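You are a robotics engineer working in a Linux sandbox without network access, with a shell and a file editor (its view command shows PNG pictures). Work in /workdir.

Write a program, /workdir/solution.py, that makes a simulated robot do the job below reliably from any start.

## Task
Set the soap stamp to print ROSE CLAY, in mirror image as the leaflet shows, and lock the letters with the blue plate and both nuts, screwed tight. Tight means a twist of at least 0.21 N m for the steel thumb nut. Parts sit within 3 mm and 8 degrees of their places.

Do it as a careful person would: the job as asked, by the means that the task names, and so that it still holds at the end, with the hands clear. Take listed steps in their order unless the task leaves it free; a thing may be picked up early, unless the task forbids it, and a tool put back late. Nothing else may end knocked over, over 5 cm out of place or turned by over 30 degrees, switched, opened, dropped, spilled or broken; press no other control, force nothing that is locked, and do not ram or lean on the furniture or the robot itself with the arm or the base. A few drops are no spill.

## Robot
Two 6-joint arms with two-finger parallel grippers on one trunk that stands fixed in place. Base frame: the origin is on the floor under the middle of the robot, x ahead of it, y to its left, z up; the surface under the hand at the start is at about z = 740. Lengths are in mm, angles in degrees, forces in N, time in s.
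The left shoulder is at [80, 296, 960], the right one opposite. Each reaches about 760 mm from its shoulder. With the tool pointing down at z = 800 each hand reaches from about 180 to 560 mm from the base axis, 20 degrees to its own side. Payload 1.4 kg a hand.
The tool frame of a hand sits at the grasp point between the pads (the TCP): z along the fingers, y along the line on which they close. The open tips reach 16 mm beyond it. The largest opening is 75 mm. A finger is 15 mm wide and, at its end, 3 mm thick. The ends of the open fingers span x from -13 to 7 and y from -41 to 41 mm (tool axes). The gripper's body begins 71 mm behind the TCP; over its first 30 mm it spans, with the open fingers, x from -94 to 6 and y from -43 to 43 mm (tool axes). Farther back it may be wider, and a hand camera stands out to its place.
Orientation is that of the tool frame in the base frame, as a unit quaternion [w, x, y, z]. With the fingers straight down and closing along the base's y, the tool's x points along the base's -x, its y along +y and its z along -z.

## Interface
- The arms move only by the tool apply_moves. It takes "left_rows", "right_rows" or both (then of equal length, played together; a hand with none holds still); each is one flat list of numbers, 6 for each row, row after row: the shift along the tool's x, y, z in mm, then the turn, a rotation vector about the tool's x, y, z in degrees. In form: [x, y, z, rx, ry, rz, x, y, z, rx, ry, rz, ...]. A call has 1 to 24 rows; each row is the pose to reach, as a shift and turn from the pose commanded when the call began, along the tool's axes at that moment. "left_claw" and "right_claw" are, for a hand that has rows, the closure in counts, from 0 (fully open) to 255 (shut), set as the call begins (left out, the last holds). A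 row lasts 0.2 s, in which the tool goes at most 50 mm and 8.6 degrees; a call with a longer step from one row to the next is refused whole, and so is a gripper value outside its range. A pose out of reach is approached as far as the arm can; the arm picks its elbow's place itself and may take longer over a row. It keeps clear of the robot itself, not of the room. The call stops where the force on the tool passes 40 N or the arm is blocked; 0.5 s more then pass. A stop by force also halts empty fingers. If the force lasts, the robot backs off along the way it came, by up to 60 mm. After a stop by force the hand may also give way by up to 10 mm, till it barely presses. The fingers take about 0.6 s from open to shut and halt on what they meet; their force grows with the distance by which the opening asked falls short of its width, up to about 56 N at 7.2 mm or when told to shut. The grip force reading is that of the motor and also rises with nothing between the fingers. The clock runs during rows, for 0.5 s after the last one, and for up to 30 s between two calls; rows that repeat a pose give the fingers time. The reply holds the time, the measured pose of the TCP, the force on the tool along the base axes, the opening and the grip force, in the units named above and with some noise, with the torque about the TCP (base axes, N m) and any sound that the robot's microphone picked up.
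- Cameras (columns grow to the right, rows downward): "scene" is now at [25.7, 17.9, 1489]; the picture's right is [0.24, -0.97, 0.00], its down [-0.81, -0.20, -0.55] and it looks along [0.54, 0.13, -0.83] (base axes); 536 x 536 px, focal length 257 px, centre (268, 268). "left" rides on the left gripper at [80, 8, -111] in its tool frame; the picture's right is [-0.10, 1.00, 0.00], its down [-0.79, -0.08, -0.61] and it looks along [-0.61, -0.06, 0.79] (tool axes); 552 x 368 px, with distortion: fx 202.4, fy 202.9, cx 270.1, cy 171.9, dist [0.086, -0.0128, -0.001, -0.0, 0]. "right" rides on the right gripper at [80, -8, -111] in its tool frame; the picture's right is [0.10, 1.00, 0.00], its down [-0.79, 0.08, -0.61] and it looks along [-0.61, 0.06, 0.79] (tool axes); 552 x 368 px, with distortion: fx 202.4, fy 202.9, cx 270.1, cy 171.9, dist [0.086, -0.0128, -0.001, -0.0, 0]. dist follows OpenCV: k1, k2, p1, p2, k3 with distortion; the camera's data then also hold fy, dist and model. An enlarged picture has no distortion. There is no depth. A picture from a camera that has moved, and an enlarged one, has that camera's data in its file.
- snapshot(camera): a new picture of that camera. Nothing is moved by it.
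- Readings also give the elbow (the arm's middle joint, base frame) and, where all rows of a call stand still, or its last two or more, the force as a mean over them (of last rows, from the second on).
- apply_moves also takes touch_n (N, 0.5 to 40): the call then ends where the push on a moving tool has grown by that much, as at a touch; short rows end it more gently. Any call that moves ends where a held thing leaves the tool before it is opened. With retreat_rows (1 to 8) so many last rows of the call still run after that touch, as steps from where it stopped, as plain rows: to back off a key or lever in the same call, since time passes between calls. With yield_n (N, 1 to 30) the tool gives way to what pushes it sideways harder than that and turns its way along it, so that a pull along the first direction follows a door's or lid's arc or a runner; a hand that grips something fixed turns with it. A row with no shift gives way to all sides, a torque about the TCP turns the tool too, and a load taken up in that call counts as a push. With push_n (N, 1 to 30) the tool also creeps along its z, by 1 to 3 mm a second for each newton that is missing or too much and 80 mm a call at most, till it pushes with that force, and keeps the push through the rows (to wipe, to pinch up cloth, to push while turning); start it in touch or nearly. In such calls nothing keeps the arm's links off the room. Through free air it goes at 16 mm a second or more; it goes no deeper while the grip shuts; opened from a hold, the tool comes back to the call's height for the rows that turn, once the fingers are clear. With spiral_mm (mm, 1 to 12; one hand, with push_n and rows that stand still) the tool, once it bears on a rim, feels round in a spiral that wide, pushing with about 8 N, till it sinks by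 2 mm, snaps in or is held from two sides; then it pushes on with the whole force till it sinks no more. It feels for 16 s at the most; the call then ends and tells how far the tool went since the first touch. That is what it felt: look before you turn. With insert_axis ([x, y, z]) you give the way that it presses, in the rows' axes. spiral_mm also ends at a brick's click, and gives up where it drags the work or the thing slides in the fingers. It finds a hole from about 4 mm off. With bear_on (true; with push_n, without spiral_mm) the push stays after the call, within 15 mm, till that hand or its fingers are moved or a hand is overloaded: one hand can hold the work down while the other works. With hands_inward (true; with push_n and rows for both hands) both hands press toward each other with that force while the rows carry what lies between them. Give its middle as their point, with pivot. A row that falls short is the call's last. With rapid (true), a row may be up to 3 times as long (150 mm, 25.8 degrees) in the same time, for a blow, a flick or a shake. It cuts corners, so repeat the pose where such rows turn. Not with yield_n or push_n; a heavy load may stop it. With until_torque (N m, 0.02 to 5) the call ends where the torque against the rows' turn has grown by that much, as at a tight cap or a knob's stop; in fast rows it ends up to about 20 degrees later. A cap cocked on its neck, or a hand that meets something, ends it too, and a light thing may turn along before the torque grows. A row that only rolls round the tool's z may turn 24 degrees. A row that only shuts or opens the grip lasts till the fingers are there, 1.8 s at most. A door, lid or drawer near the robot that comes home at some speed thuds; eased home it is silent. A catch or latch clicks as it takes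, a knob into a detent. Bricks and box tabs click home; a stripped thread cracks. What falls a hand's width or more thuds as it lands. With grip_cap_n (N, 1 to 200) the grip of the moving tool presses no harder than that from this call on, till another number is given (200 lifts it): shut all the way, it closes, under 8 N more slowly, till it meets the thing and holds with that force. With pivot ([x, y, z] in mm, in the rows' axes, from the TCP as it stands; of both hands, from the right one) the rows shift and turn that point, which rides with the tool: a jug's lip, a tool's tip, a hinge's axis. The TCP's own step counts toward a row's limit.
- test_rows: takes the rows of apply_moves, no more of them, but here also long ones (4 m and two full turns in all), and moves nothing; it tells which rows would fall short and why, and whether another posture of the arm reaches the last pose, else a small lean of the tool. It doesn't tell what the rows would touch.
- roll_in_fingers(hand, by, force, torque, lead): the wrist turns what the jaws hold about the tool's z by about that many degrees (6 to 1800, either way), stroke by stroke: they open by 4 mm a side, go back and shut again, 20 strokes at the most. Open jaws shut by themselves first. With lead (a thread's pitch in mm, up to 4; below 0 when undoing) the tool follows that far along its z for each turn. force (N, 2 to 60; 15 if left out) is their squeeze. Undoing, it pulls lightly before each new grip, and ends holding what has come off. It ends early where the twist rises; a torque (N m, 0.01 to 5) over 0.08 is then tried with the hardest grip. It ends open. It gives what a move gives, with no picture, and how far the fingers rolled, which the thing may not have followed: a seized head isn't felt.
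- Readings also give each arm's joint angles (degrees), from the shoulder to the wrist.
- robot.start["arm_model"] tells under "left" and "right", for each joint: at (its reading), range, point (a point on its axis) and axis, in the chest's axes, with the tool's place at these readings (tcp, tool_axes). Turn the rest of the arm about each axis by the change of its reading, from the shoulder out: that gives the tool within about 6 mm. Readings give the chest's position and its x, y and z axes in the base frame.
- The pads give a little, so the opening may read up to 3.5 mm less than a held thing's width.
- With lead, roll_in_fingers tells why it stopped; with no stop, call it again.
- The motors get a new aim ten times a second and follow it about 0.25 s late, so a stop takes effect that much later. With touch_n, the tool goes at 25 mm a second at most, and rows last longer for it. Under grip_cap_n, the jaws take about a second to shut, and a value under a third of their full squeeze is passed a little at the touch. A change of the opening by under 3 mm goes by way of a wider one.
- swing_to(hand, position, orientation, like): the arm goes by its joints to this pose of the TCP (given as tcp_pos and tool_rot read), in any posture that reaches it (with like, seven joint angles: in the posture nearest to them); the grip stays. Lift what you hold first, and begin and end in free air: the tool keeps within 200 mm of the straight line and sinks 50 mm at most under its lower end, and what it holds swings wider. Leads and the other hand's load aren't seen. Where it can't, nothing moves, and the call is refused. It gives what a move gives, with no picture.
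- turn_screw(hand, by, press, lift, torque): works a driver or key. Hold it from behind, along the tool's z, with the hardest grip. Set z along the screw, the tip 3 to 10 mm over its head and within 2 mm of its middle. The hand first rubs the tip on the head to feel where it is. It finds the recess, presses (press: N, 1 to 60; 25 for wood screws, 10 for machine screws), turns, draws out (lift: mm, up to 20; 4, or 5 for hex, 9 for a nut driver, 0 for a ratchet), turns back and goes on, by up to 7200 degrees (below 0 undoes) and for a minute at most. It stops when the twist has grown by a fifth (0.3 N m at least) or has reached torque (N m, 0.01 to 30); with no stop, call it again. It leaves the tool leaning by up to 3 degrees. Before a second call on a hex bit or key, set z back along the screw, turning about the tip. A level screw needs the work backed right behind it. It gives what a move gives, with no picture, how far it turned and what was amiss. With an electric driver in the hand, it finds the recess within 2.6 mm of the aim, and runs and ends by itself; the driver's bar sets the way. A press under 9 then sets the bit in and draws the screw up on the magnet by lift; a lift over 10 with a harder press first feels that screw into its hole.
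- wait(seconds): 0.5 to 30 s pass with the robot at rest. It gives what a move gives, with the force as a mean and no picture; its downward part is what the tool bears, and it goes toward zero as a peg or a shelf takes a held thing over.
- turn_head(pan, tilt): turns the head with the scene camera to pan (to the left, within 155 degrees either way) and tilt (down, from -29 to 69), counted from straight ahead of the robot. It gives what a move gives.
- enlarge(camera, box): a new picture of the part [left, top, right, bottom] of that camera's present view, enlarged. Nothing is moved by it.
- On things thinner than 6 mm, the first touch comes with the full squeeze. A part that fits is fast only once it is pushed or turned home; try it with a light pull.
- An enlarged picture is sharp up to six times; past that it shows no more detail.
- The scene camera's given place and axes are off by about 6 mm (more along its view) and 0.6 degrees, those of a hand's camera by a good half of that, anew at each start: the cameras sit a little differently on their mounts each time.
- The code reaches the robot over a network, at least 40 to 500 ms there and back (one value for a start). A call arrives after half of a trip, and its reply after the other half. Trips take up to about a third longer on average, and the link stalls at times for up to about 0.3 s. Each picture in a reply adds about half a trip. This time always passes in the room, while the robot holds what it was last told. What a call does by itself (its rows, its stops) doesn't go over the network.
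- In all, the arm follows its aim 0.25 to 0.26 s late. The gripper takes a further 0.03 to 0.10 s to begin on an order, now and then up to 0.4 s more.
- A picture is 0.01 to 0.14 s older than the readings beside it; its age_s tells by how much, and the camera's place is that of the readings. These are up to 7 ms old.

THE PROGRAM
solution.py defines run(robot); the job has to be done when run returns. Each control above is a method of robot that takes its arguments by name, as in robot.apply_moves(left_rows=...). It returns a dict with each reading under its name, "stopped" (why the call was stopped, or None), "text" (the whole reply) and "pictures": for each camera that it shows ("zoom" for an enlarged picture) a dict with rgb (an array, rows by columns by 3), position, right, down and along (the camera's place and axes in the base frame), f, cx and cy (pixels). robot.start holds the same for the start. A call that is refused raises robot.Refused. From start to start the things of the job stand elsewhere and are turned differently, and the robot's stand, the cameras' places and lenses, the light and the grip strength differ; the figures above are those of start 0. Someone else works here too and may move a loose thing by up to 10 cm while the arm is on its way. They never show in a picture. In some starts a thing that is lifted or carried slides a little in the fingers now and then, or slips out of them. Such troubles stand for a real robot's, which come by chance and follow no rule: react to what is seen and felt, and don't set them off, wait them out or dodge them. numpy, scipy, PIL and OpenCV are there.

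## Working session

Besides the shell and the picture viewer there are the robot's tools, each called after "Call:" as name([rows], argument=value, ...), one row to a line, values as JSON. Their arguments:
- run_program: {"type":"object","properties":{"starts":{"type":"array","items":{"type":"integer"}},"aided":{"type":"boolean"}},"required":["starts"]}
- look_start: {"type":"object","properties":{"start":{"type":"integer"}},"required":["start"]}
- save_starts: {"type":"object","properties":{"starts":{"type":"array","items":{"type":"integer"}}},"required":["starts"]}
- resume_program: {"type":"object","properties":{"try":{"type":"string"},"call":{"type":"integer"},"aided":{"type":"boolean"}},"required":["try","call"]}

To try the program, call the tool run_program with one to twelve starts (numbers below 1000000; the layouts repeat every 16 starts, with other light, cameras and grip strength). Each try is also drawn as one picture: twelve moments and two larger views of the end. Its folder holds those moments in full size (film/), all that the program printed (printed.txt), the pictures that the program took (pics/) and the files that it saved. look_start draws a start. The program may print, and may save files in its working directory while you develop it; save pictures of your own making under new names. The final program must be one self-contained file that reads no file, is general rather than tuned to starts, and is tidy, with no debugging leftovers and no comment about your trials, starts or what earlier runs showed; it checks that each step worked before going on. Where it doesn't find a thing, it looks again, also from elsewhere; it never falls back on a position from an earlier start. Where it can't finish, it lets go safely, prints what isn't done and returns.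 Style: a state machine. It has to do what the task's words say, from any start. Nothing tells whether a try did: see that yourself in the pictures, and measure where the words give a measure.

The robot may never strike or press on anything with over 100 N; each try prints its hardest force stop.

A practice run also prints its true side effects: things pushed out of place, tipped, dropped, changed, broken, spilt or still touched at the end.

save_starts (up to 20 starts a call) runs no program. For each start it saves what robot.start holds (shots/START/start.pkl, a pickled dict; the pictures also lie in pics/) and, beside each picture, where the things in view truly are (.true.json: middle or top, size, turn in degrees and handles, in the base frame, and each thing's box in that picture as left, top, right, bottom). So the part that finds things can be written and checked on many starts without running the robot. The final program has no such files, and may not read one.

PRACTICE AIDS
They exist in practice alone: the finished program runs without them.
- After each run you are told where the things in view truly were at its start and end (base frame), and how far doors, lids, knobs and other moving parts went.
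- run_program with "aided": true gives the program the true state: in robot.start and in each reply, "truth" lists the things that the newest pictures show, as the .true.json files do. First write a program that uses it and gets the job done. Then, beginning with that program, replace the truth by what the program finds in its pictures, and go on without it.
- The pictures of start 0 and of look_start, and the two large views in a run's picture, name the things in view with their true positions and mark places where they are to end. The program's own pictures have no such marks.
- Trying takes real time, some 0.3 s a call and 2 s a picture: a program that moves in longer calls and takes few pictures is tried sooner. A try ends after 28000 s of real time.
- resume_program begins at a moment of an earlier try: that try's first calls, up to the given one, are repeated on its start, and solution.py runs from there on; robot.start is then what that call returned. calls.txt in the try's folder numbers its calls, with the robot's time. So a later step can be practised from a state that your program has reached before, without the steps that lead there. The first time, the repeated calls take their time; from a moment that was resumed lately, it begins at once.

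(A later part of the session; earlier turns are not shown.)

```bash
cd /workdir && ls -la . src dev runs | head -100 && cat src/a_geom.py src/b_vision.py
```

```text
.:
total 64
drwxr-xr-x  8 agent agent  4096 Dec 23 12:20 .
drwxr-xr-x 22 root  root   4096 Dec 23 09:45 ..
drwxr-xr-x  2 agent agent  4096 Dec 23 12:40 dev
drwxr-xr-x  2 agent agent  4096 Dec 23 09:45 pics
drwxr-xr-x 15 agent agent  4096 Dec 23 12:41 runs
drwxr-xr-x 18 agent agent  4096 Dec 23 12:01 shots
-rw-r--r--  1 agent agent 29513 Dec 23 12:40 solution.py
drwxr-xr-x  2 agent agent  4096 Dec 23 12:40 src
drwxr-xr-x  3 agent agent  4096 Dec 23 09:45 start0

dev:
total 44
drwxr-xr-x 2 agent agent 4096 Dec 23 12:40 .
drwxr-xr-x 8 agent agent 4096 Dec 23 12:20 ..
-rw-r--r-- 1 agent agent 3221 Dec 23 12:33 base.py
-rw-r--r-- 1 agent agent 1104 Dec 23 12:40 devhead.py
-rw-r--r-- 1 agent agent 1340 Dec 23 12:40 exp.py
-rw-r--r-- 1 agent agent 1397 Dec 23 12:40 exptools.py
-rw-r--r-- 1 agent agent 1991 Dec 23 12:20 h.py
-rw-r--r-- 1 agent agent 1748 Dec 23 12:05 kin.py
-rw-r--r-- 1 agent agent 1047 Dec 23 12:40 lm.py
-rw-r--r-- 1 agent agent   99 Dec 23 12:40 mkexp.sh
-rw-r--r-- 1 agent agent  619 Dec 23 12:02 mont.py

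runs:
total 60
drwxr-xr-x 15 agent agent 4096 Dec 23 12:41 .
drwxr-xr-x  8 agent agent 4096 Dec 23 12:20 ..
drwxr-xr-x  4 agent agent 4096 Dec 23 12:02 002_start0
drwxr-xr-x  4 agent agent 4096 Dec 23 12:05 003_start0
drwxr-xr-x  4 agent agent 4096 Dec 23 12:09 004_start1
drwxr-xr-x  4 agent agent 4096 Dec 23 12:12 005_start1
drwxr-xr-x  4 agent agent 4096 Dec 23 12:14 006_start1
drwxr-xr-x  4 agent agent 4096 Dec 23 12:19 007_start4
drwxr-xr-x  4 agent agent 4096 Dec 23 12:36 008_start11
drwxr-xr-x  4 agent agent 4096 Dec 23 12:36 008_start13
drwxr-xr-x  4 agent agent 4096 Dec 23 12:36 008_start14
drwxr-xr-x  4 agent agent 4096 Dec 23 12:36 008_start2
drwxr-xr-x  4 agent agent 4096 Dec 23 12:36 008_start5
drwxr-xr-x  4 agent agent 4096 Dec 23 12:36 008_start8
drwxr-xr-x  4 agent agent 4096 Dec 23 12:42 009_start1

src:
total 44
drwxr-xr-x 2 agent agent  4096 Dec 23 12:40 .
drwxr-xr-x 8 agent agent  4096 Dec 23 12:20 ..
-rw-r--r-- 1 agent agent  1418 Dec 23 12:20 a_geom.py
-rw-r--r-- 1 agent agent 10385 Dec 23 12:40 b_vision.py
-rw-r--r-- 1 agent agent  4177 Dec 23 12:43 c_parts.py
-rw-r--r-- 1 agent agent  9720 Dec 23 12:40 d_arm.py
import itertools

import cv2
import numpy as np
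from scipy.spatial.transform import Rotation


# ---------------------------------------------------------------- poses

X, Y, Z = np.eye(3)


def pose(place=(0, 0, 0), axes=None):
    T = np.eye(4)
    T[:3, 3] = place
    if axes is not None:
        T[:3, :3] = axes
    return T


def shift(x=0.0, y=0.0, z=0.0):
    return pose((x, y, z))


def turn(axis, degrees=1.0):
    return pose(axes=cv2.Rodrigues(np.radians(degrees) * np.asarray(axis, float))[0])


def inv(T):
    return pose(-T[:3, :3].T @ T[:3, 3], T[:3, :3].T)


def carry(T, points):
    return np.asarray(points, float) @ T[:3, :3].T + T[:3, 3]


def twist(T):
    """Shift (mm) and rotation vector (degrees) of a pose."""
    return np.r_[T[:3, 3], Rotation.from_matrix(T[:3, :3]).as_rotvec(degrees=True)]


def untwist(six):
    return pose(six[:3], turn(six[3:])[:3, :3])


def flat(x, y, z, yaw):
    return shift(x, y, z) @ turn(Z, yaw)


def yaw_of(T):
    return np.degrees(np.arctan2(T[1, 0] - T[0, 1], T[0, 0] + T[1, 1]))


def tilt_of(T):
    return np.degrees(np.arccos(np.clip(T[2, 2], -1, 1)))


def wrap(angle, period=360.0):
    return (angle + period / 2) % period - period / 2


def norm(v):
    return np.linalg.norm(v, axis=-1)


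def unit(v):
    return v / (norm(v)[..., None] + 1e-9)


def corners(low, high):
    return np.array(list(itertools.product(*zip(low, high))), float)


# ---------------------------------------------------------------- edge models

DARK, BRASS, RED, BLUE, ANY = range(5)
CONTRAST = np.array([[-.33, -.34, -.33], [1, 0, -1], [1, -1, 0], [-.8, 0, .8], [0, 0, 0]], np.float32)


class Shape:
    """Points on the edges of a part, each with the edge's direction, the way into the surface that it
    bounds, that surface's colour against what lies beyond, and the faces that must or must not be seen."""

    def __init__(self):
        self.rows = []

    def line(self, a, b, inward, colour, seen=Z, unseen=(0, 0, 0), pitch=3.0, trim=0.8, weight=1.0, tag=0):
        a, b = np.array(a, float), np.array(b, float)
        length, along = norm(b - a), unit(b - a)
        count = max(1, int(round((length - 2 * trim) / pitch)))
        step = (length - 2 * trim) / count
        for i in range(count):
            self.rows.append(np.r_[a + along * (trim + step * (i + .5)), along * step, inward, seen, unseen,
                                   colour, weight, tag])

    def frame(self, centre, half_x, half_y, side, colour, **more):
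        for sign in (1, -1):
            for out, along, reach, half in ((X, Y, half_x, half_y), (Y, X, half_y, half_x)):
                middle = np.array(centre, float) + sign * reach * out
                self.line(middle - half * along, middle + half * along, -side * sign * out, colour, **more)

    def ring(self, centre, radius, side, colour, count, **more):
        for a in np.arange(count) * 2 * np.pi / count:
            out, along = np.array([np.cos(a), np.sin(a), 0]), np.array([-np.sin(a), np.cos(a), 0])
            middle, half = np.array(centre, float) + radius * out, min(np.pi / count, .15) * radius
            self.line(middle - half * along, middle + half * along, -side * out, colour, trim=0, pitch=99, **more)

    def done(self):
        rows = np.array(self.rows)
        self.at, self.along, self.inward, self.seen, self.unseen = (rows[:, i:i + 3] for i in range(0, 15, 3))
        self.colour, self.weight, self.tag = rows[:, 15].astype(int), rows[:, 16], rows[:, 17].astype(int)
        return self


# ---------------------------------------------------------------- pictures

class View:
    """A picture without distortion, in colours that make the table grey, with its camera's pose."""

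    def __init__(self, picture, camera, white):
        self.rgb = np.asarray(picture['rgb'], np.float32) / white
        self.f, self.centre = picture['f'], np.array([picture['cx'], picture['cy']]) - 0.5
        self.camera = camera
        self.size = np.array(self.rgb.shape[1::-1])
        self.free = np.ones(self.rgb.shape[:2], np.uint8)

    def pixels(self, points):
        """Pixels of points given in the camera's frame."""
        return self.f * points[..., :2] / np.maximum(points[..., 2:], 1.0) + self.centre

    def project(self, points):
        return self.pixels(carry(inv(self.camera), points))

    def on_level(self, pixels, z):
        rays = np.concatenate([(pixels - self.centre) / self.f, np.ones(np.shape(pixels)[:-1] + (1,))], -1)
        rays = rays @ self.camera[:3, :3].T
        return self.camera[:3, 3] + rays * (z - self.camera[2, 3]) / np.minimum(rays[..., 2:], -1e-3)

    def hide(self, points, grow=2):
        """Leave out what the hull of these points covers."""
        hull = cv2.convexHull(np.clip(self.project(points), -5000, 5000).round().astype(np.int32))
        cv2.fillConvexPoly(self.free, hull, 0)
        cv2.polylines(self.free, [hull], True, 0, 2 * grow + 1)

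    def shows(self, pixels, margin=3):
        inside = ((pixels > margin) & (pixels < self.size - 1 - margin)).all(-1)
        at = np.clip(pixels, 0, self.size - 1).round().astype(int)
        return inside & (self.free[at[..., 1], at[..., 0]] > 0)

    def sample(self, pixels, image=None):
        image = self.rgb if image is None else image
        points = np.asarray(pixels, np.float32).reshape(-1, 2)
        padded = np.vstack([points, np.zeros((-len(points) % 1024, 2), np.float32)]).reshape(-1, 1024, 2)
        got = cv2.remap(image, padded, None, cv2.INTER_LINEAR, borderMode=cv2.BORDER_REPLICATE)
        return got.reshape(-1, *image.shape[2:])[:len(points)].reshape(pixels.shape[:-1] + image.shape[2:])


def visible_edges(view, shape, T):
    """Indices, pixels, image directions and inward image normals of the edge points that the view shows."""
    C = inv(view.camera) @ T
    sight = unit(inv(C)[:3, 3] - shape.at)
    points = carry(C, shape.at)
    at = view.pixels(points)
    index = np.flatnonzero(((shape.seen * sight).sum(1) > 0.03) & ((shape.unseen * sight).sum(1) <= 0)
                           & view.shows(at))
    at, points = at[index], points[index]
    along = view.pixels(points + shape.along[index] @ C[:3, :3].T) - at
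    normal = unit(along[:, ::-1] * [-1, 1])
    inward = view.pixels(points + 0.1 * shape.inward[index] @ C[:3, :3].T) - at
    return index, at, along, normal * np.where((inward * normal).sum(1) < 0, -1, 1)[:, None]


def edge_strength(change, level, colour):
    """How well a change of colour across an edge, at this brightness, agrees with the expected one."""
    signed = np.einsum('n...c,nc->n...', change, CONTRAST[colour])
    unsigned = np.hypot(change.mean(-1), 1.5 * (change[..., 0] - change[..., 2]))
    either = (colour == ANY).reshape((-1,) + (1,) * (signed.ndim - 1))
    return np.where(either, unsigned, signed) / (level + 0.12)


def find_edges(view, at, along, normal, colour, reach):
    """Offset along the normal (pixels) and strength of the best edge near each point."""
    step = max(0.5, reach / 12)
    offsets = np.arange(-int(reach / step) - 4, int(reach / step) + 5) * step
    spots = (at[:, None, None] + offsets[None, :, None, None] * normal[:, None, None]
             + np.linspace(-.45, .45, 7)[None, None, :, None] * along[:, None, None])
    profile = view.sample(spots).mean(2)
    change = (profile[:, 4:] + profile[:, 3:-1] - profile[:, 1:-3] - profile[:, :-4]) / 2
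    offsets = offsets[2:-2]
    strength = edge_strength(change, profile.mean((1, 2))[:, None], colour)
    peak = (strength[:, 1:-1] >= strength[:, :-2]) & (strength[:, 1:-1] >= strength[:, 2:])
    best = 1 + (peak * np.sqrt(strength[:, 1:-1].clip(0)) * np.exp(-.5 * (offsets[1:-1] / reach) ** 2)).argmax(1)
    before, top, after = (strength[np.arange(len(at)), best + i] for i in (-1, 0, 1))
    nudge = (0.5 * (after - before) / np.maximum(2 * top - before - after, 1e-6)).clip(-1, 1)
    return offsets[best] + nudge * step, np.where((top >= before) & (top >= after), top, 0).clip(0)


class Fit:
    def __init__(self, T, support, count, information):
        self.T, self.support, self.count, self.information = T, support, count, information


def fit_edges(views, shape, start, spread, prior=None, reaches=(10, 6, 4, 2.5, 2, 2)):
    """The pose that lays the shape's edges on those of the pictures. The spread (mm and degrees in the
    part's own axes) tells how far it may lie from the prior pose."""
    T, prior, stiffness = start, start if prior is None else prior, np.diag(1 / np.square(spread))
    support, count, information = 0.0, 0, np.zeros((6, 6))
    for reach in reaches:
        slopes, offsets, weights, notes = [], [], [], []
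        for view in views:
            index, at, along, normal = visible_edges(view, shape, T)
            if len(index) == 0:
                continue
            offset, strength = find_edges(view, at, along, normal, shape.colour[index], reach)
            moved = [view.project(carry(T @ untwist(d), shape.at[index])) - at for d in 0.01 * np.eye(6)]
            slopes.append(np.stack([(m * normal).sum(1) * 100 for m in moved], 1))
            offsets.append(offset)
            weights.append(np.c_[shape.weight[index], strength ** 2 / (strength ** 2 + 0.04 ** 2)])
            notes.append((view, index, at, normal, offset, strength))  # DEV
        if not slopes:
            return Fit(start, 0.0, 0, information)
        J, offset, (importance, clarity) = np.vstack(slopes), np.concatenate(offsets), np.vstack(weights).T
        apart, step = twist(inv(T) @ prior), np.zeros(6)
        for width in np.geomspace(reach, max(0.6, reach / 4), 5):
            w = importance * clarity / (1 + ((offset - J @ step) / width) ** 2) ** 2
            information = J.T @ (J * w[:, None]) / (width + 0.6) ** 2
            step = np.linalg.solve(information + stiffness, J.T @ (w * offset) / (width + 0.6) ** 2 + stiffness @ apart)
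        T = T @ untwist(step)
        support = np.average(clarity * (np.abs(offset - J @ step) < 1.5), weights=importance)
        count = len(offset)
    fit = Fit(T, support, count, information)
    fit.notes = notes  # DEV
    return fit


def search_edges(view, shape, guesses, reach, blur=2.0):
    """Slide the shape's outline over the picture from each guess; the poses found, the best first."""
    smooth = cv2.GaussianBlur(view.rgb, (0, 0), blur)
    level = cv2.GaussianBlur(view.rgb.mean(2), (0, 0), 2 * blur)
    slope = np.dstack([cv2.Sobel(smooth, cv2.CV_32F, *d, scale=blur * 2.5 / 8) for d in ((1, 0), (0, 1))])
    slope *= (view.free / (level + 0.12))[..., None]
    steps = np.arange(-int(reach / blur), int(reach / blur) + 1) * blur
    slides = np.stack(np.meshgrid(steps, steps), -1).reshape(-1, 2)
    slides = slides[norm(slides) <= reach + 1e-6]
    everywhere = View.__new__(View)
    everywhere.__dict__.update(view.__dict__, free=np.ones_like(view.free))
    found = []
    for T in guesses:
        index, at, _, normal = visible_edges(everywhere, shape, T)
        if len(index) < 8:
            continue
        keep = np.linspace(0, len(index) - 1, min(len(index), 120)).astype(int)
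        index, at, normal = index[keep], at[keep], normal[keep].astype(np.float32)
        spots = (at[:, None] + slides[None]).round().astype(int)
        both = slope[spots[..., 1].clip(0, view.size[1] - 1), spots[..., 0].clip(0, view.size[0] - 1)]
        change = both[..., :3] * normal[:, None, :1] + both[..., 3:] * normal[:, None, 1:]
        strength = edge_strength(change, 0.88, shape.colour[index])
        score = np.average(strength / (np.abs(strength) + 0.15), 0, shape.weight[index])
        C = inv(view.camera) @ T
        C[:2, 3] += slides[score.argmax()] * C[2, 3] / view.f
        found.append((score.max(), view.camera @ C))
    return sorted(found, key=lambda f: -f[0])
```

```bash
cd /workdir && cat src/c_parts.py src/d_arm.py
```

```text
# ---------------------------------------------------------------- the parts
# Each part's frame has its origin in the middle of its underside. The holder's red strip lies at its -y.

TABLE = 740.0
HOLDER_TOP, POCKET_DEPTH, STUD_X, STUD_TOP = 24.0, 12.0, 72.0, 37.0
BLOCK_TOP, PLATE_TOP, NUT_TOP, REST_TOP = 30.0, 6.0, 18.0, 16.0
POCKETS = {letter: np.array([28.5 - 19.0 * i, y]) for word, y in (('ROSE', 17.0), ('CLAY', -17.0))
           for i, letter in enumerate(word)}


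def holder_shape():
    s, z = Shape(), HOLDER_TOP
    for centre in POCKETS.values():
        for out, along, reach, half in ((X, Y, 7.3, 9.3), (Y, X, 9.3, 7.3)):
            for side in (out, -out):
                for flare, drop, view in ((0.0, 0.7, dict(seen=-side)), (0.45, 0.0, dict(unseen=-side))):
                    middle = np.r_[centre, z - drop] + (reach + flare) * side
                    s.line(middle - half * along, middle + half * along, -side, DARK, pitch=4, tag=10+(drop>0), **view)
    for a in (1, -1):
        s.line((a * 92, -38, z), (a * 92, 38, z), -a * X, ANY, pitch=4, tag=1)
        s.line((a * 92, -38, z), (a * 33, -38, z), Y, ANY, pitch=5, tag=2)
        s.line((a * 30, -32, z + 2), (a * 30, -38, z + 2), -a * X, RED, unseen=a * X, tag=30)
    s.line((-92, 38, z), (92, 38, z), -Y, ANY, pitch=5, tag=3)
    s.line((-30, -32, z + 2), (30, -32, z + 2), -Y, RED, unseen=Y, tag=31)
    s.line((-30, -32, z), (30, -32, z), Z, RED, seen=Y, tag=33)
    s.line((-30, -38, z + 2), (30, -38, z + 2), Y, RED, unseen=-Y, tag=32)
    return s.done()


def block_shape():
    s, fine, half, foot, neck, step = Shape(), dict(pitch=1.5, trim=1.0), 6.9, 8.95, 6.9, 11.5
    s.frame((0, 0, BLOCK_TOP), 6.52, 6.52, 1, DARK, tag=1, **fine)
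    for a in (1, -1):
        s.line((a * half, -foot, .2), (a * half, foot, .2), Z, BRASS, seen=a * X, tag=2, **fine)
        s.line((-half, a * foot, .2), (half, a * foot, .2), Z, BRASS, seen=a * Y, tag=3, **fine)
        for b in (1, -1):
            for wide, low, high in ((foot, 0, step), (neck, step + 5, BLOCK_TOP)):
                ends = (a * half, b * wide, low), (a * half, b * wide, high)
                s.line(*ends, -b * Y, BRASS, seen=a * X, unseen=b * Y, tag=5+(low>0), **fine)
                s.line(*ends, -a * X, BRASS, seen=b * Y, unseen=a * X, tag=7+(low>0), **fine)
    return s.done()


def plate_shape():
    s, z = Shape(), PLATE_TOP
    for a in (1, -1):
        for height, view, into_x, into_y in ((z, 'unseen', -a * X, -a * Y), (0.4, 'seen', Z, Z)):
            s.line((a * 88, -29, height), (a * 88, 29, height), into_x, BLUE, pitch=4, tag=1+10*(height<1), **{view: a * X})
            s.line((-88, a * 29, height), (88, a * 29, height), into_y, BLUE, pitch=4, tag=2+10*(height<1), **{view: a * Y})
        s.frame((0, a * 17, z), 37, 7.45, -1, BLUE, pitch=4, tag=3)
        s.ring((a * STUD_X, 0, z), 4.65, -1, BLUE, 12, tag=4)
    return s.done()


def nut_shape():
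    s = Shape()
    s.ring((0, 0, NUT_TOP), 13.7, 1, ANY, 40, tag=1)
    s.ring((0, 0, NUT_TOP), 4.41, -1, ANY, 20, tag=2)
    return s.done()


def finger_shape(opening):
    """The fingers as the hand's camera sees them, in the tool's frame."""
    s, h = Shape(), opening / 2
    for a in (1, -1):
        s.line((6.8, a * (h + 3.27), 9.6), (6.8, a * (h + 7.01), -11.4), -a * Y, DARK, seen=X, pitch=2, trim=0)
        s.line((6.8, a * (h + 8.83), -17.4), (6.8, a * (h + 15.47), -33.4), -a * Y, DARK, seen=X, pitch=2, trim=0)
        s.line((-8.7, a * h, 9.6), (-24.2, a * h, -12.4), a * Y, DARK, seen=-a * Y, pitch=3, trim=0)
        s.line((6.8, a * (h + .6), 12.6), (6.8, a * (h + 2), 12.6), -Z, DARK, seen=X, pitch=.7, trim=0, weight=4)
    return s.done()


def finger_hulls(opening):
    """Convex pieces of the two fingers, in the tool's frame."""
    cuts = [[(x, y, z) for x in (back, 7) for y in (opening / 2, opening / 2 + thick)]
            for z, back, thick in ((15, -6, 3), (-13, -26, 7.5), (-48, -55, 22), (-71, -94, 24))]
    return [np.array(a + b) * (1, side, 1) for a, b in zip(cuts, cuts[1:]) for side in (1, -1)]


SHAPES = {'holder': holder_shape(), 'block': block_shape(), 'plate': plate_shape(), 'nut': nut_shape()}


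# ---------------------------------------------------------------- kinematics

JOINT_LIMITS = np.array([[-148, 173], [-88, 118], [24, 175], [-88, 88], [2, 178], [-118, 118]], float)
UPPER_ARM, FOREARM, FOREARM_BEND = 264.0, np.hypot(245, 60), np.degrees(np.arctan2(60, 245))
WRIST_LINK, TCP_IN_WRIST = 74.0, np.array([44.0, 0.0, 166.3])


def forward(side, q):
    """The tool's pose at these joint angles; side is 1 for the left arm and -1 for the right one."""
    return (shift(60, 300 * side, 960) @ turn(Z, -side * q[0]) @ shift(x=20) @ turn(Y, q[1]) @ shift(z=UPPER_ARM)
            @ turn(Y, q[2] - 90) @ shift(245, 0, 60) @ turn(Y, q[3] + 90) @ shift(z=WRIST_LINK)
            @ turn(X, side * (90 - q[4])) @ turn(Z, -side * q[5]) @ shift(*TCP_IN_WRIST))


def joints_for(side, T):
    """Joint angles for a tool pose, or None where it lies too far away."""
    wrist = T[:3, 3] - T[:3, :3] @ TCP_IN_WRIST - (60, 300 * side, 960)
    azimuth = np.arctan2(wrist[1], wrist[0])
    out, across = np.array([np.cos(azimuth), np.sin(azimuth), 0]), np.array([-np.sin(azimuth), np.cos(azimuth), 0])
    along = T[:3, 2]
    lean, pitch = np.arcsin(np.clip(along @ across, -1, 1)), np.arctan2(-along[2], along @ out)
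    ahead, up = wrist @ out - WRIST_LINK * np.cos(pitch) - 20, wrist[2] + WRIST_LINK * np.sin(pitch)
    span = np.hypot(ahead, up)
    if not 20 < span < UPPER_ARM + FOREARM:
        return None
    shoulder = np.arctan2(ahead, up) - np.arccos((UPPER_ARM ** 2 + span ** 2 - FOREARM ** 2) / (2 * UPPER_ARM * span))
    elbow = np.arccos((span ** 2 - UPPER_ARM ** 2 - FOREARM ** 2) / (2 * UPPER_ARM * FOREARM)) + np.radians(FOREARM_BEND)
    unrolled = -(out * np.sin(pitch) + Z * np.cos(pitch))
    roll = np.arctan2(T[:3, 0] @ np.cross(along, unrolled), T[:3, 0] @ unrolled)
    return np.degrees([-side * azimuth, shoulder, elbow, pitch - shoulder - elbow + np.pi / 2,
                       np.pi / 2 + side * lean, -side * roll])


def joint_room(side, T):
    """How many degrees the nearest joint is from its end at this pose; below zero when out of reach."""
    q = joints_for(side, T)
    return -99.0 if q is None else min((q - JOINT_LIMITS[:, 0]).min(), (JOINT_LIMITS[:, 1] - q).min())


def downward(yaw, tilt=0.0):
    """Fingers down, closing across the heading yaw, and leaning so that they point that way by tilt."""
    return turn(Z, yaw) @ turn(Y, 180 - tilt)


def between(A, B, share):
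    step = twist(inv(A) @ B)
    return A @ untwist(step * share)


# ---------------------------------------------------------------- an arm

class Link:
    """The robot's controls together with the latest readings."""

    def __init__(self, robot):
        self.robot, self.readings = robot, robot.start

    def __call__(self, control, **arguments):
        reply = getattr(self.robot, control)(**arguments)
        LOG.append((control, arguments, reply))  # DEV
        if 'clock' in reply:
            self.readings = reply
        return reply


def camera_pose(picture):
    u, _, v = np.linalg.svd(np.c_[picture['right'], picture['down'], picture['along']])
    return pose(picture['position'], u @ v)


def table_colour(picture):
    """The commonest bright, slightly warm colour of a picture."""
    rgb = np.asarray(picture['rgb'], np.float32)[::3, ::3].reshape(-1, 3)
    bright = rgb[rgb.sum(1) > 0.75 * np.percentile(rgb.sum(1), 75)]
    bright = bright[bright.max(1) < 250] if (bright.max(1) < 250).sum() > 50 else bright
    return np.median(bright / bright.mean(1, keepdims=True), 0) * np.median(bright.mean(1))


class Arm:
    """One arm. Its poses are true ones: the readings put right by what its camera has seen."""

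    def __init__(self, link, name):
        self.link, self.name, self.side = link, name, 1 if name == 'left' else -1
        picture = link.robot.start['pictures'][name]
        self.lens = picture['f'], np.array([picture['cx'], picture['cy']]), np.array(picture['rgb'].shape[1::-1])
        self.mount = inv(self.reading) @ camera_pose(picture)
        self.white = table_colour(picture)
        self.aim = self.reading
        self.sightings = []
        self.weights = None

    def read(self, what):
        return self.link.readings[f'{self.name}_{what}']

    @property
    def reading(self):
        w, x, y, z = self.read('tool_rot')
        return pose(self.read('tcp_pos'), Rotation.from_quat([x, y, z, w]).as_matrix())

    @property
    def opening(self):
        return self.read('opening')

    @property
    def joints(self):
        return np.delete(self.read('joint angles'), 2)

    def error_at(self, T):
        return self.sightings[-1] if self.sightings else np.zeros(6)

    def true_pose(self, reading):
        error = self.error_at(reading)
        return pose(reading[:3, 3] + error[:3], turn(error[3:])[:3, :3] @ reading[:3, :3])

    def reading_for(self, T):
        reading = T
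        for _ in range(2):
            error = self.error_at(reading)
            reading = pose(T[:3, 3] - error[:3], turn(-error[3:])[:3, :3] @ T[:3, :3])
        return reading

    @property
    def tool(self):
        return self.true_pose(self.reading)

    def learn(self, tool):
        """Take note that the tool truly is at this pose now."""
        reading = self.reading
        self.sightings.append(np.r_[tool[:3, 3] - reading[:3, 3], twist(tool @ inv(reading))[3:]])

    def play(self, aims, opening=None, **options):
        """Run through these aims (in terms of the readings), one row each."""
        if opening is not None:
            options[f'{self.name}_claw'] = int(round(np.clip(255 * (1 - opening / 75), 0, 255)))
        calls = -(-len(aims) // 24)
        for part in np.array_split(np.arange(len(aims)), calls):
            rows = [float(v) for i in part for v in twist(inv(self.aim) @ aims[i])]
            reply = self.link('apply_moves', **{f'{self.name}_rows': rows}, **options)
            self.aim = aims[part[-1]]
            trace(self, reply)  # DEV
            if reply['stopped'] or 'push_n' in options:
                self.aim = self.reading
                break
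        return reply

    def line(self, start, end, step=45.0):
        size = twist(inv(start) @ end)
        count = int(max(1, np.ceil(norm(size[:3]) / step), np.ceil(norm(size[3:]) / 8.0)))
        return [between(start, end, (i + 1) / count) for i in range(count)]

    def arc(self, start, end):
        """Rows from one pose to another by way of the joints, never lower than the straight line."""
        a, b = joints_for(self.side, start), joints_for(self.side, end)
        if a is None or b is None:
            return self.line(start, end)
        fine = [forward(self.side, a + (b - a) * s) for s in np.linspace(0, 1, 121)]
        for T, z in zip(fine, np.linspace(start[2, 3], end[2, 3], 121)):
            T[2, 3] = z if z > T[2, 3] or joint_room(self.side, pose([*T[:2, 3], z], T[:3, :3])) > 0 else T[2, 3]
        sizes = np.array([twist(inv(A) @ B) for A, B in zip(fine, fine[1:])])
        effort = np.r_[0, np.cumsum(np.maximum(norm(sizes[:, :3]) / 44, norm(sizes[:, 3:]) / 7.7))]
        count = int(np.ceil(effort[-1] + 1e-6))
        at = np.interp(np.arange(1, count) * effort[-1] / count, effort, np.arange(121))
        return [between(fine[int(i)], fine[int(i) + 1], i % 1) for i in at] + [end]

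    def move(self, T, step=45.0, rest=1, **options):
        end = self.reading_for(T)
        return self.play(self.line(self.aim, end, step) + [end] * rest, **options)

    def travel(self, T, height, rest=2, **options):
        """Up to this height, across and down to the pose."""
        end = self.reading_for(T)
        above = [shift(z=max(0.0, height - self.true_pose(P)[2, 3])) @ P for P in (self.aim, end)]
        aims = self.line(self.aim, above[0]) + [above[0]] if above[0][2, 3] > self.aim[2, 3] + 1 else []
        aims += self.arc(above[0], above[1])
        if above[1][2, 3] > end[2, 3] + 1:
            aims += [above[1]] + self.line(above[1], end)
        return self.play(aims + [end] * rest, **options)

    def grip(self, opening, rest=3, **options):
        return self.play([self.aim] * rest, opening, **options)

    def look(self, points, margin=8, hide_fingers=True):
        """An enlarged picture of the place where these points lie."""
        f, centre, size = self.lens
        seen = carry(inv(self.tool @ self.mount), points)
        pixels = f * seen[:, :2] / np.maximum(seen[:, 2:], 30) + centre
        low, high = np.maximum(pixels.min(0) - margin, 0), np.minimum(pixels.max(0) + margin, size)
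        half = np.clip(((high - low) / size).max(), 1 / 6, 0.9) * size / 2
        middle = np.clip((low + high) / 2, half, size - half)
        box = [int(v) for v in np.r_[middle - half, middle + half].round()]
        picture = self.link('enlarge', camera=self.name, box=box)['pictures']['zoom']
        view = View(picture, self.tool @ self.mount, self.white)
        for hull in finger_hulls(self.opening) if hide_fingers else []:
            view.hide(carry(self.tool, hull))
        return view

    def find_fingers(self):
        """Put right where the camera sits on the hand, by its picture of the open fingers."""
        shape, tool = finger_shape(self.opening), self.tool
        view = self.look(carry(tool, shape.at), 14, hide_fingers=False)
        sight = self.mount[:3, 2]
        found = search_edges(view, shape, [tool @ shift(*(sight * d)) for d in range(-10, 7, 2)], 45)
        fit = fit_edges([view], shape, found[0][1], [8, 8, 8, .05, .05, .05], prior=tool)
        if fit.support > 0.6:
            self.mount = inv(fit.T) @ view.camera
        say('fingers', self.name, twist(inv(tool) @ fit.T), fit.support)  # DEV
        return fit.support > 0.6
```

```bash
cd /workdir && cat dev/devhead.py dev/exptools.py dev/exp.py dev/mkexp.sh dev/h.py dev/lm.py
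```

```text
import pickle, traceback, time as _time
LOG=[]
np.set_printoptions(precision=2,suppress=True,linewidth=250)
def say(*a): print(len(LOG),*[round(float(x),2) if isinstance(x,(float,np.floating)) else x for x in a])
def trace(arm,r):
    k=LOG[-1][1]; h=arm.name
    e=arm.reading; opt={a:b for a,b in k.items() if 'rows' not in a}
    extra={a:b for a,b in r.items() if a not in arm.link.robot.start and a not in ('truth',) and 'mean force' not in a and 'joints allow' not in a}
    say(f"  {r['clock']:.1f}s {h[0]} n{len(k.get(h+'_rows',[]))//6}",opt,arm.tool[:3,3].round(1),'err',(e[:3,3]-arm.aim[:3,3]).round(1),twist(e@inv(arm.aim))[3:].round(1),'F',np.round(r.get(h+'_mean force',r[h+'_ft_force']),1),'op',r[h+'_opening'],r['stopped'] or '',extra or '')
def dump():
    for _,_,r in LOG:
        for p in r.get('pictures',{}).values():
            if 'rgb' in p: p['jpg']=cv2.imencode('.jpg',np.ascontiguousarray(p.pop('rgb')),[cv2.IMWRITE_JPEG_QUALITY,97,cv2.IMWRITE_JPEG_SAMPLING_FACTOR,cv2.IMWRITE_JPEG_SAMPLING_FACTOR_444])[1].tobytes()
    pickle.dump(LOG,open('log.pkl','wb')); print('\n'*3000)

def tr(link,name,k=0):
    for _,_,r in LOG[::-1]+[(0,0,link.robot.start)]:
        ts=[t for t in r.get('truth',[]) if t['name']==name]
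        if ts: return ts[k]
def trT(link,name,k=0):
    t=tr(link,name,k); return flat(*t['centre'][:2],t['foot_top_z'][0],t['yaw'])
BOX={'holder':corners((-92,-38,10),(92,38,26)),'block':corners((-9,-9,0),(9,9,31)),'plate':corners((-88,-29,0),(88,29,6)),'nut':corners((-15,-15,0),(15,15,18))}
def see(arm,kind,T,learn=True,wide=25,hide=(),pts=None):
    v=arm.look(carry(T,BOX[kind] if pts is None else pts),wide if kind in('block','nut') else 5); S=SHAPES[kind]
    for h in hide: v.hide(h)
    ray=unit(T[:3,3]-v.camera[:3,3])
    g=search_edges(v,S,[shift(*(ray*d))@T@turn(Z,a) for a in (-3,0,3) for d in (-8,0,8)],wide*v.f/202,2.5)
    f=fit_edges([v],S,g[0][1],[15]*3+[4]*3); say('see',kind,f.support,f.count,twist(inv(T)@f.T))
    if learn: arm.learn(T@inv(f.T)@arm.tool); say('   error',arm.sightings[-1])
    return f,v
def held(arm,kind,G):
    T=arm.tool@G; v=arm.look(carry(T,BOX[kind]),3); S=SHAPES[kind]
    g=search_edges(v,S,[T],25,2.); f=fit_edges([v],S,g[0][1],[5]*3+[3]*3); say('held',kind,f.support,f.count,twist(inv(T)@f.T))
    return inv(arm.tool)@f.T
def run(robot):
    link=Link(robot)
    try: exp(link,Arm(link,'left'),Arm(link,'right'))
    except Exception: traceback.print_exc(file=__import__('sys').stdout)
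    finally: dump()
def exp(link,L,R):
    R.travel(shift(250,-480,960)@downward(0),950)
    L.find_fingers()
    H=trT(link,'stamp holder'); y=yaw_of(H)
    # touch the holder's top with shut fingers
    T=H@shift(-50,0,HOLDER_TOP+16)@downward(180)
    L.travel(shift(z=25)@T,850,opening=0); see(L,'holder',H)
    L.move(shift(z=8)@T); see(L,'holder',H,wide=8)
    r=L.move(shift(z=-8)@T,step=1.5,touch_n=4); print(r['text'][-500:]); see(L,'holder',H,wide=8); say('tool in holder',(inv(H)@L.tool)[:3,3])
    L.move(shift(z=25)@T,rest=3); L.move(shift(z=25)@T,rest=3)
    # pinch the webs of one row and lift
    T=H@shift(0,17,HOLDER_TOP+16-7)@downward(-90,15)@shift(x=1)
    L.travel(shift(z=20)@T,820,opening=14); see(L,'holder',H,wide=8)
    L.move(shift(z=11)@T,rest=2); see(L,'holder',H,wide=8); say('off',twist(inv(T)@L.tool))
    L.move(T,step=3,touch_n=10); L.grip(0); see(L,'holder',H,wide=8,learn=False)
    L.move(shift(z=25)@T,step=8,rest=5); say(tr(link,'stamp holder')); link('wait',seconds=1); say(link.readings['text'][:250])
    see(L,'holder',shift(z=22)@H,learn=False,wide=10)
    T2=shift(-60,-110,0)@T
    L.move(shift(z=25)@T2,step=20,rest=3); link('snapshot',camera='scene'); say(tr(link,'stamp holder'))
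    L.move(T2,step=5,rest=3); L.grip(14); L.move(shift(z=80)@T2)
    link('snapshot',camera='scene'); say(tr(link,'stamp holder'))
cd /workdir; cat src/a_*.py dev/devhead.py src/[b-d]_*.py dev/exptools.py dev/exp.py > solution.py
import sys,glob,os
sys.path.insert(0,'/workdir/dev')
from lm import *
for f in sorted(glob.glob('/workdir/src/[a-y]_*.py')): exec(compile(open(f).read(),f,'exec'))
np.set_printoptions(precision=2,suppress=True,linewidth=200)
def camT(p): 
    M=np.c_[p['right'],p['down'],p['along']]; u,_,v=np.linalg.svd(M); return pose(p['position'],u@v)
def mkview(p,white=(130,120,95)): return View(p,camT(p),np.array(white,np.float32))
def draw(p,view,fit,k=2,crop=None,shape=None):
    im=cv2.resize(np.ascontiguousarray(p['rgb']),None,fx=k,fy=k,interpolation=cv2.INTER_CUBIC)
    im=(255*(im/255.)**.75).astype(np.uint8); im[cv2.resize(view.free,None,fx=k,fy=k)==0]//=2
    pts=[]
    for v,index,at,normal,offset,strength in fit.notes:
        if v is not view: continue
        for a,n,o,s in zip(at,normal,offset,strength):
            c=(0,255,0) if abs(o)<1.5 and s>.04 else (255,0,255)
            cv2.circle(im,tuple(((a+.5)*k*16-8).astype(int)),16,c,-1,cv2.LINE_AA,4); pts.append(a*k)
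    if crop and pts:
        pts=np.array(pts); lo=np.maximum(pts.min(0)-crop,0).astype(int); hi=(pts.max(0)+crop).astype(int); im=im[lo[1]:hi[1],lo[0]:hi[0]]
    return im
def truth(L,i,name):
    for j in range(i-1,-1,-1):
        for t in L[j][2].get('truth',[]):
            if t['name']==name: return t
def state(L,i):
    for j in range(i-1,-1,-1):
        if 'clock' in L[j][2]: return L[j][2]
def toolT(r,h):
    q=r[h+'_tool_rot']; return pose(r[h+'_tcp_pos'],Rotation.from_quat([*q[1:],q[0]]).as_matrix())
def resid(fits,shape):
    out={}
    for f in fits:
        for v,index,at,normal,offset,strength in f.notes:
            mm=((v.project(carry(f.T,shape.at[index]+shape.inward[index]))-v.project(carry(f.T,shape.at[index])))*normal).sum(1)
            for t,o,s,m in zip(shape.tag[index],offset,strength,mm):
                if s>.03 and m>.3: out.setdefault(t,[]).append(o/m)
    return {int(t):(round(float(np.median(v)),2),round(float(np.std(v)),2),len(v)) for t,v in sorted(out.items())}
import sys,pickle,glob,numpy as np
from PIL import Image, ImageDraw
def load(run):
    return pickle.load(open(glob.glob(f'/workdir/runs/{run}*/log.pkl')[0],'rb'))
def pic(L,i):
    import cv2
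    p=list(L[i-1][2]['pictures'].values())[0]
    return p if 'rgb' in p else {**p,'rgb':cv2.imdecode(np.frombuffer(p['jpg'],np.uint8),1)}
def mont(ims,names,out='/tmp/a.png',cols=3,w=None):
    ims=[Image.fromarray(np.asarray(i).astype(np.uint8)).convert('RGB') for i in ims]
    if w: ims=[i.resize((w,int(i.height*w/i.width)),Image.LANCZOS) for i in ims]
    W=max(i.width for i in ims);H=max(i.height for i in ims)
    cols=min(cols,len(ims));rows=(len(ims)+cols-1)//cols
    M=Image.new('RGB',(W*cols,H*rows))
    for k,i in enumerate(ims):
        ImageDraw.Draw(i).text((2,2),str(names[k]),fill=(255,0,255))
        M.paste(i,((k%cols)*W,(k//cols)*H))
    M.save(out)
if __name__=='__main__':
    L=load(sys.argv[1]); idx=[int(x) for x in sys.argv[4:]]
    mont([pic(L,i)['rgb'] for i in idx],idx,cols=int(sys.argv[2]),w=int(sys.argv[3]) or None)
```

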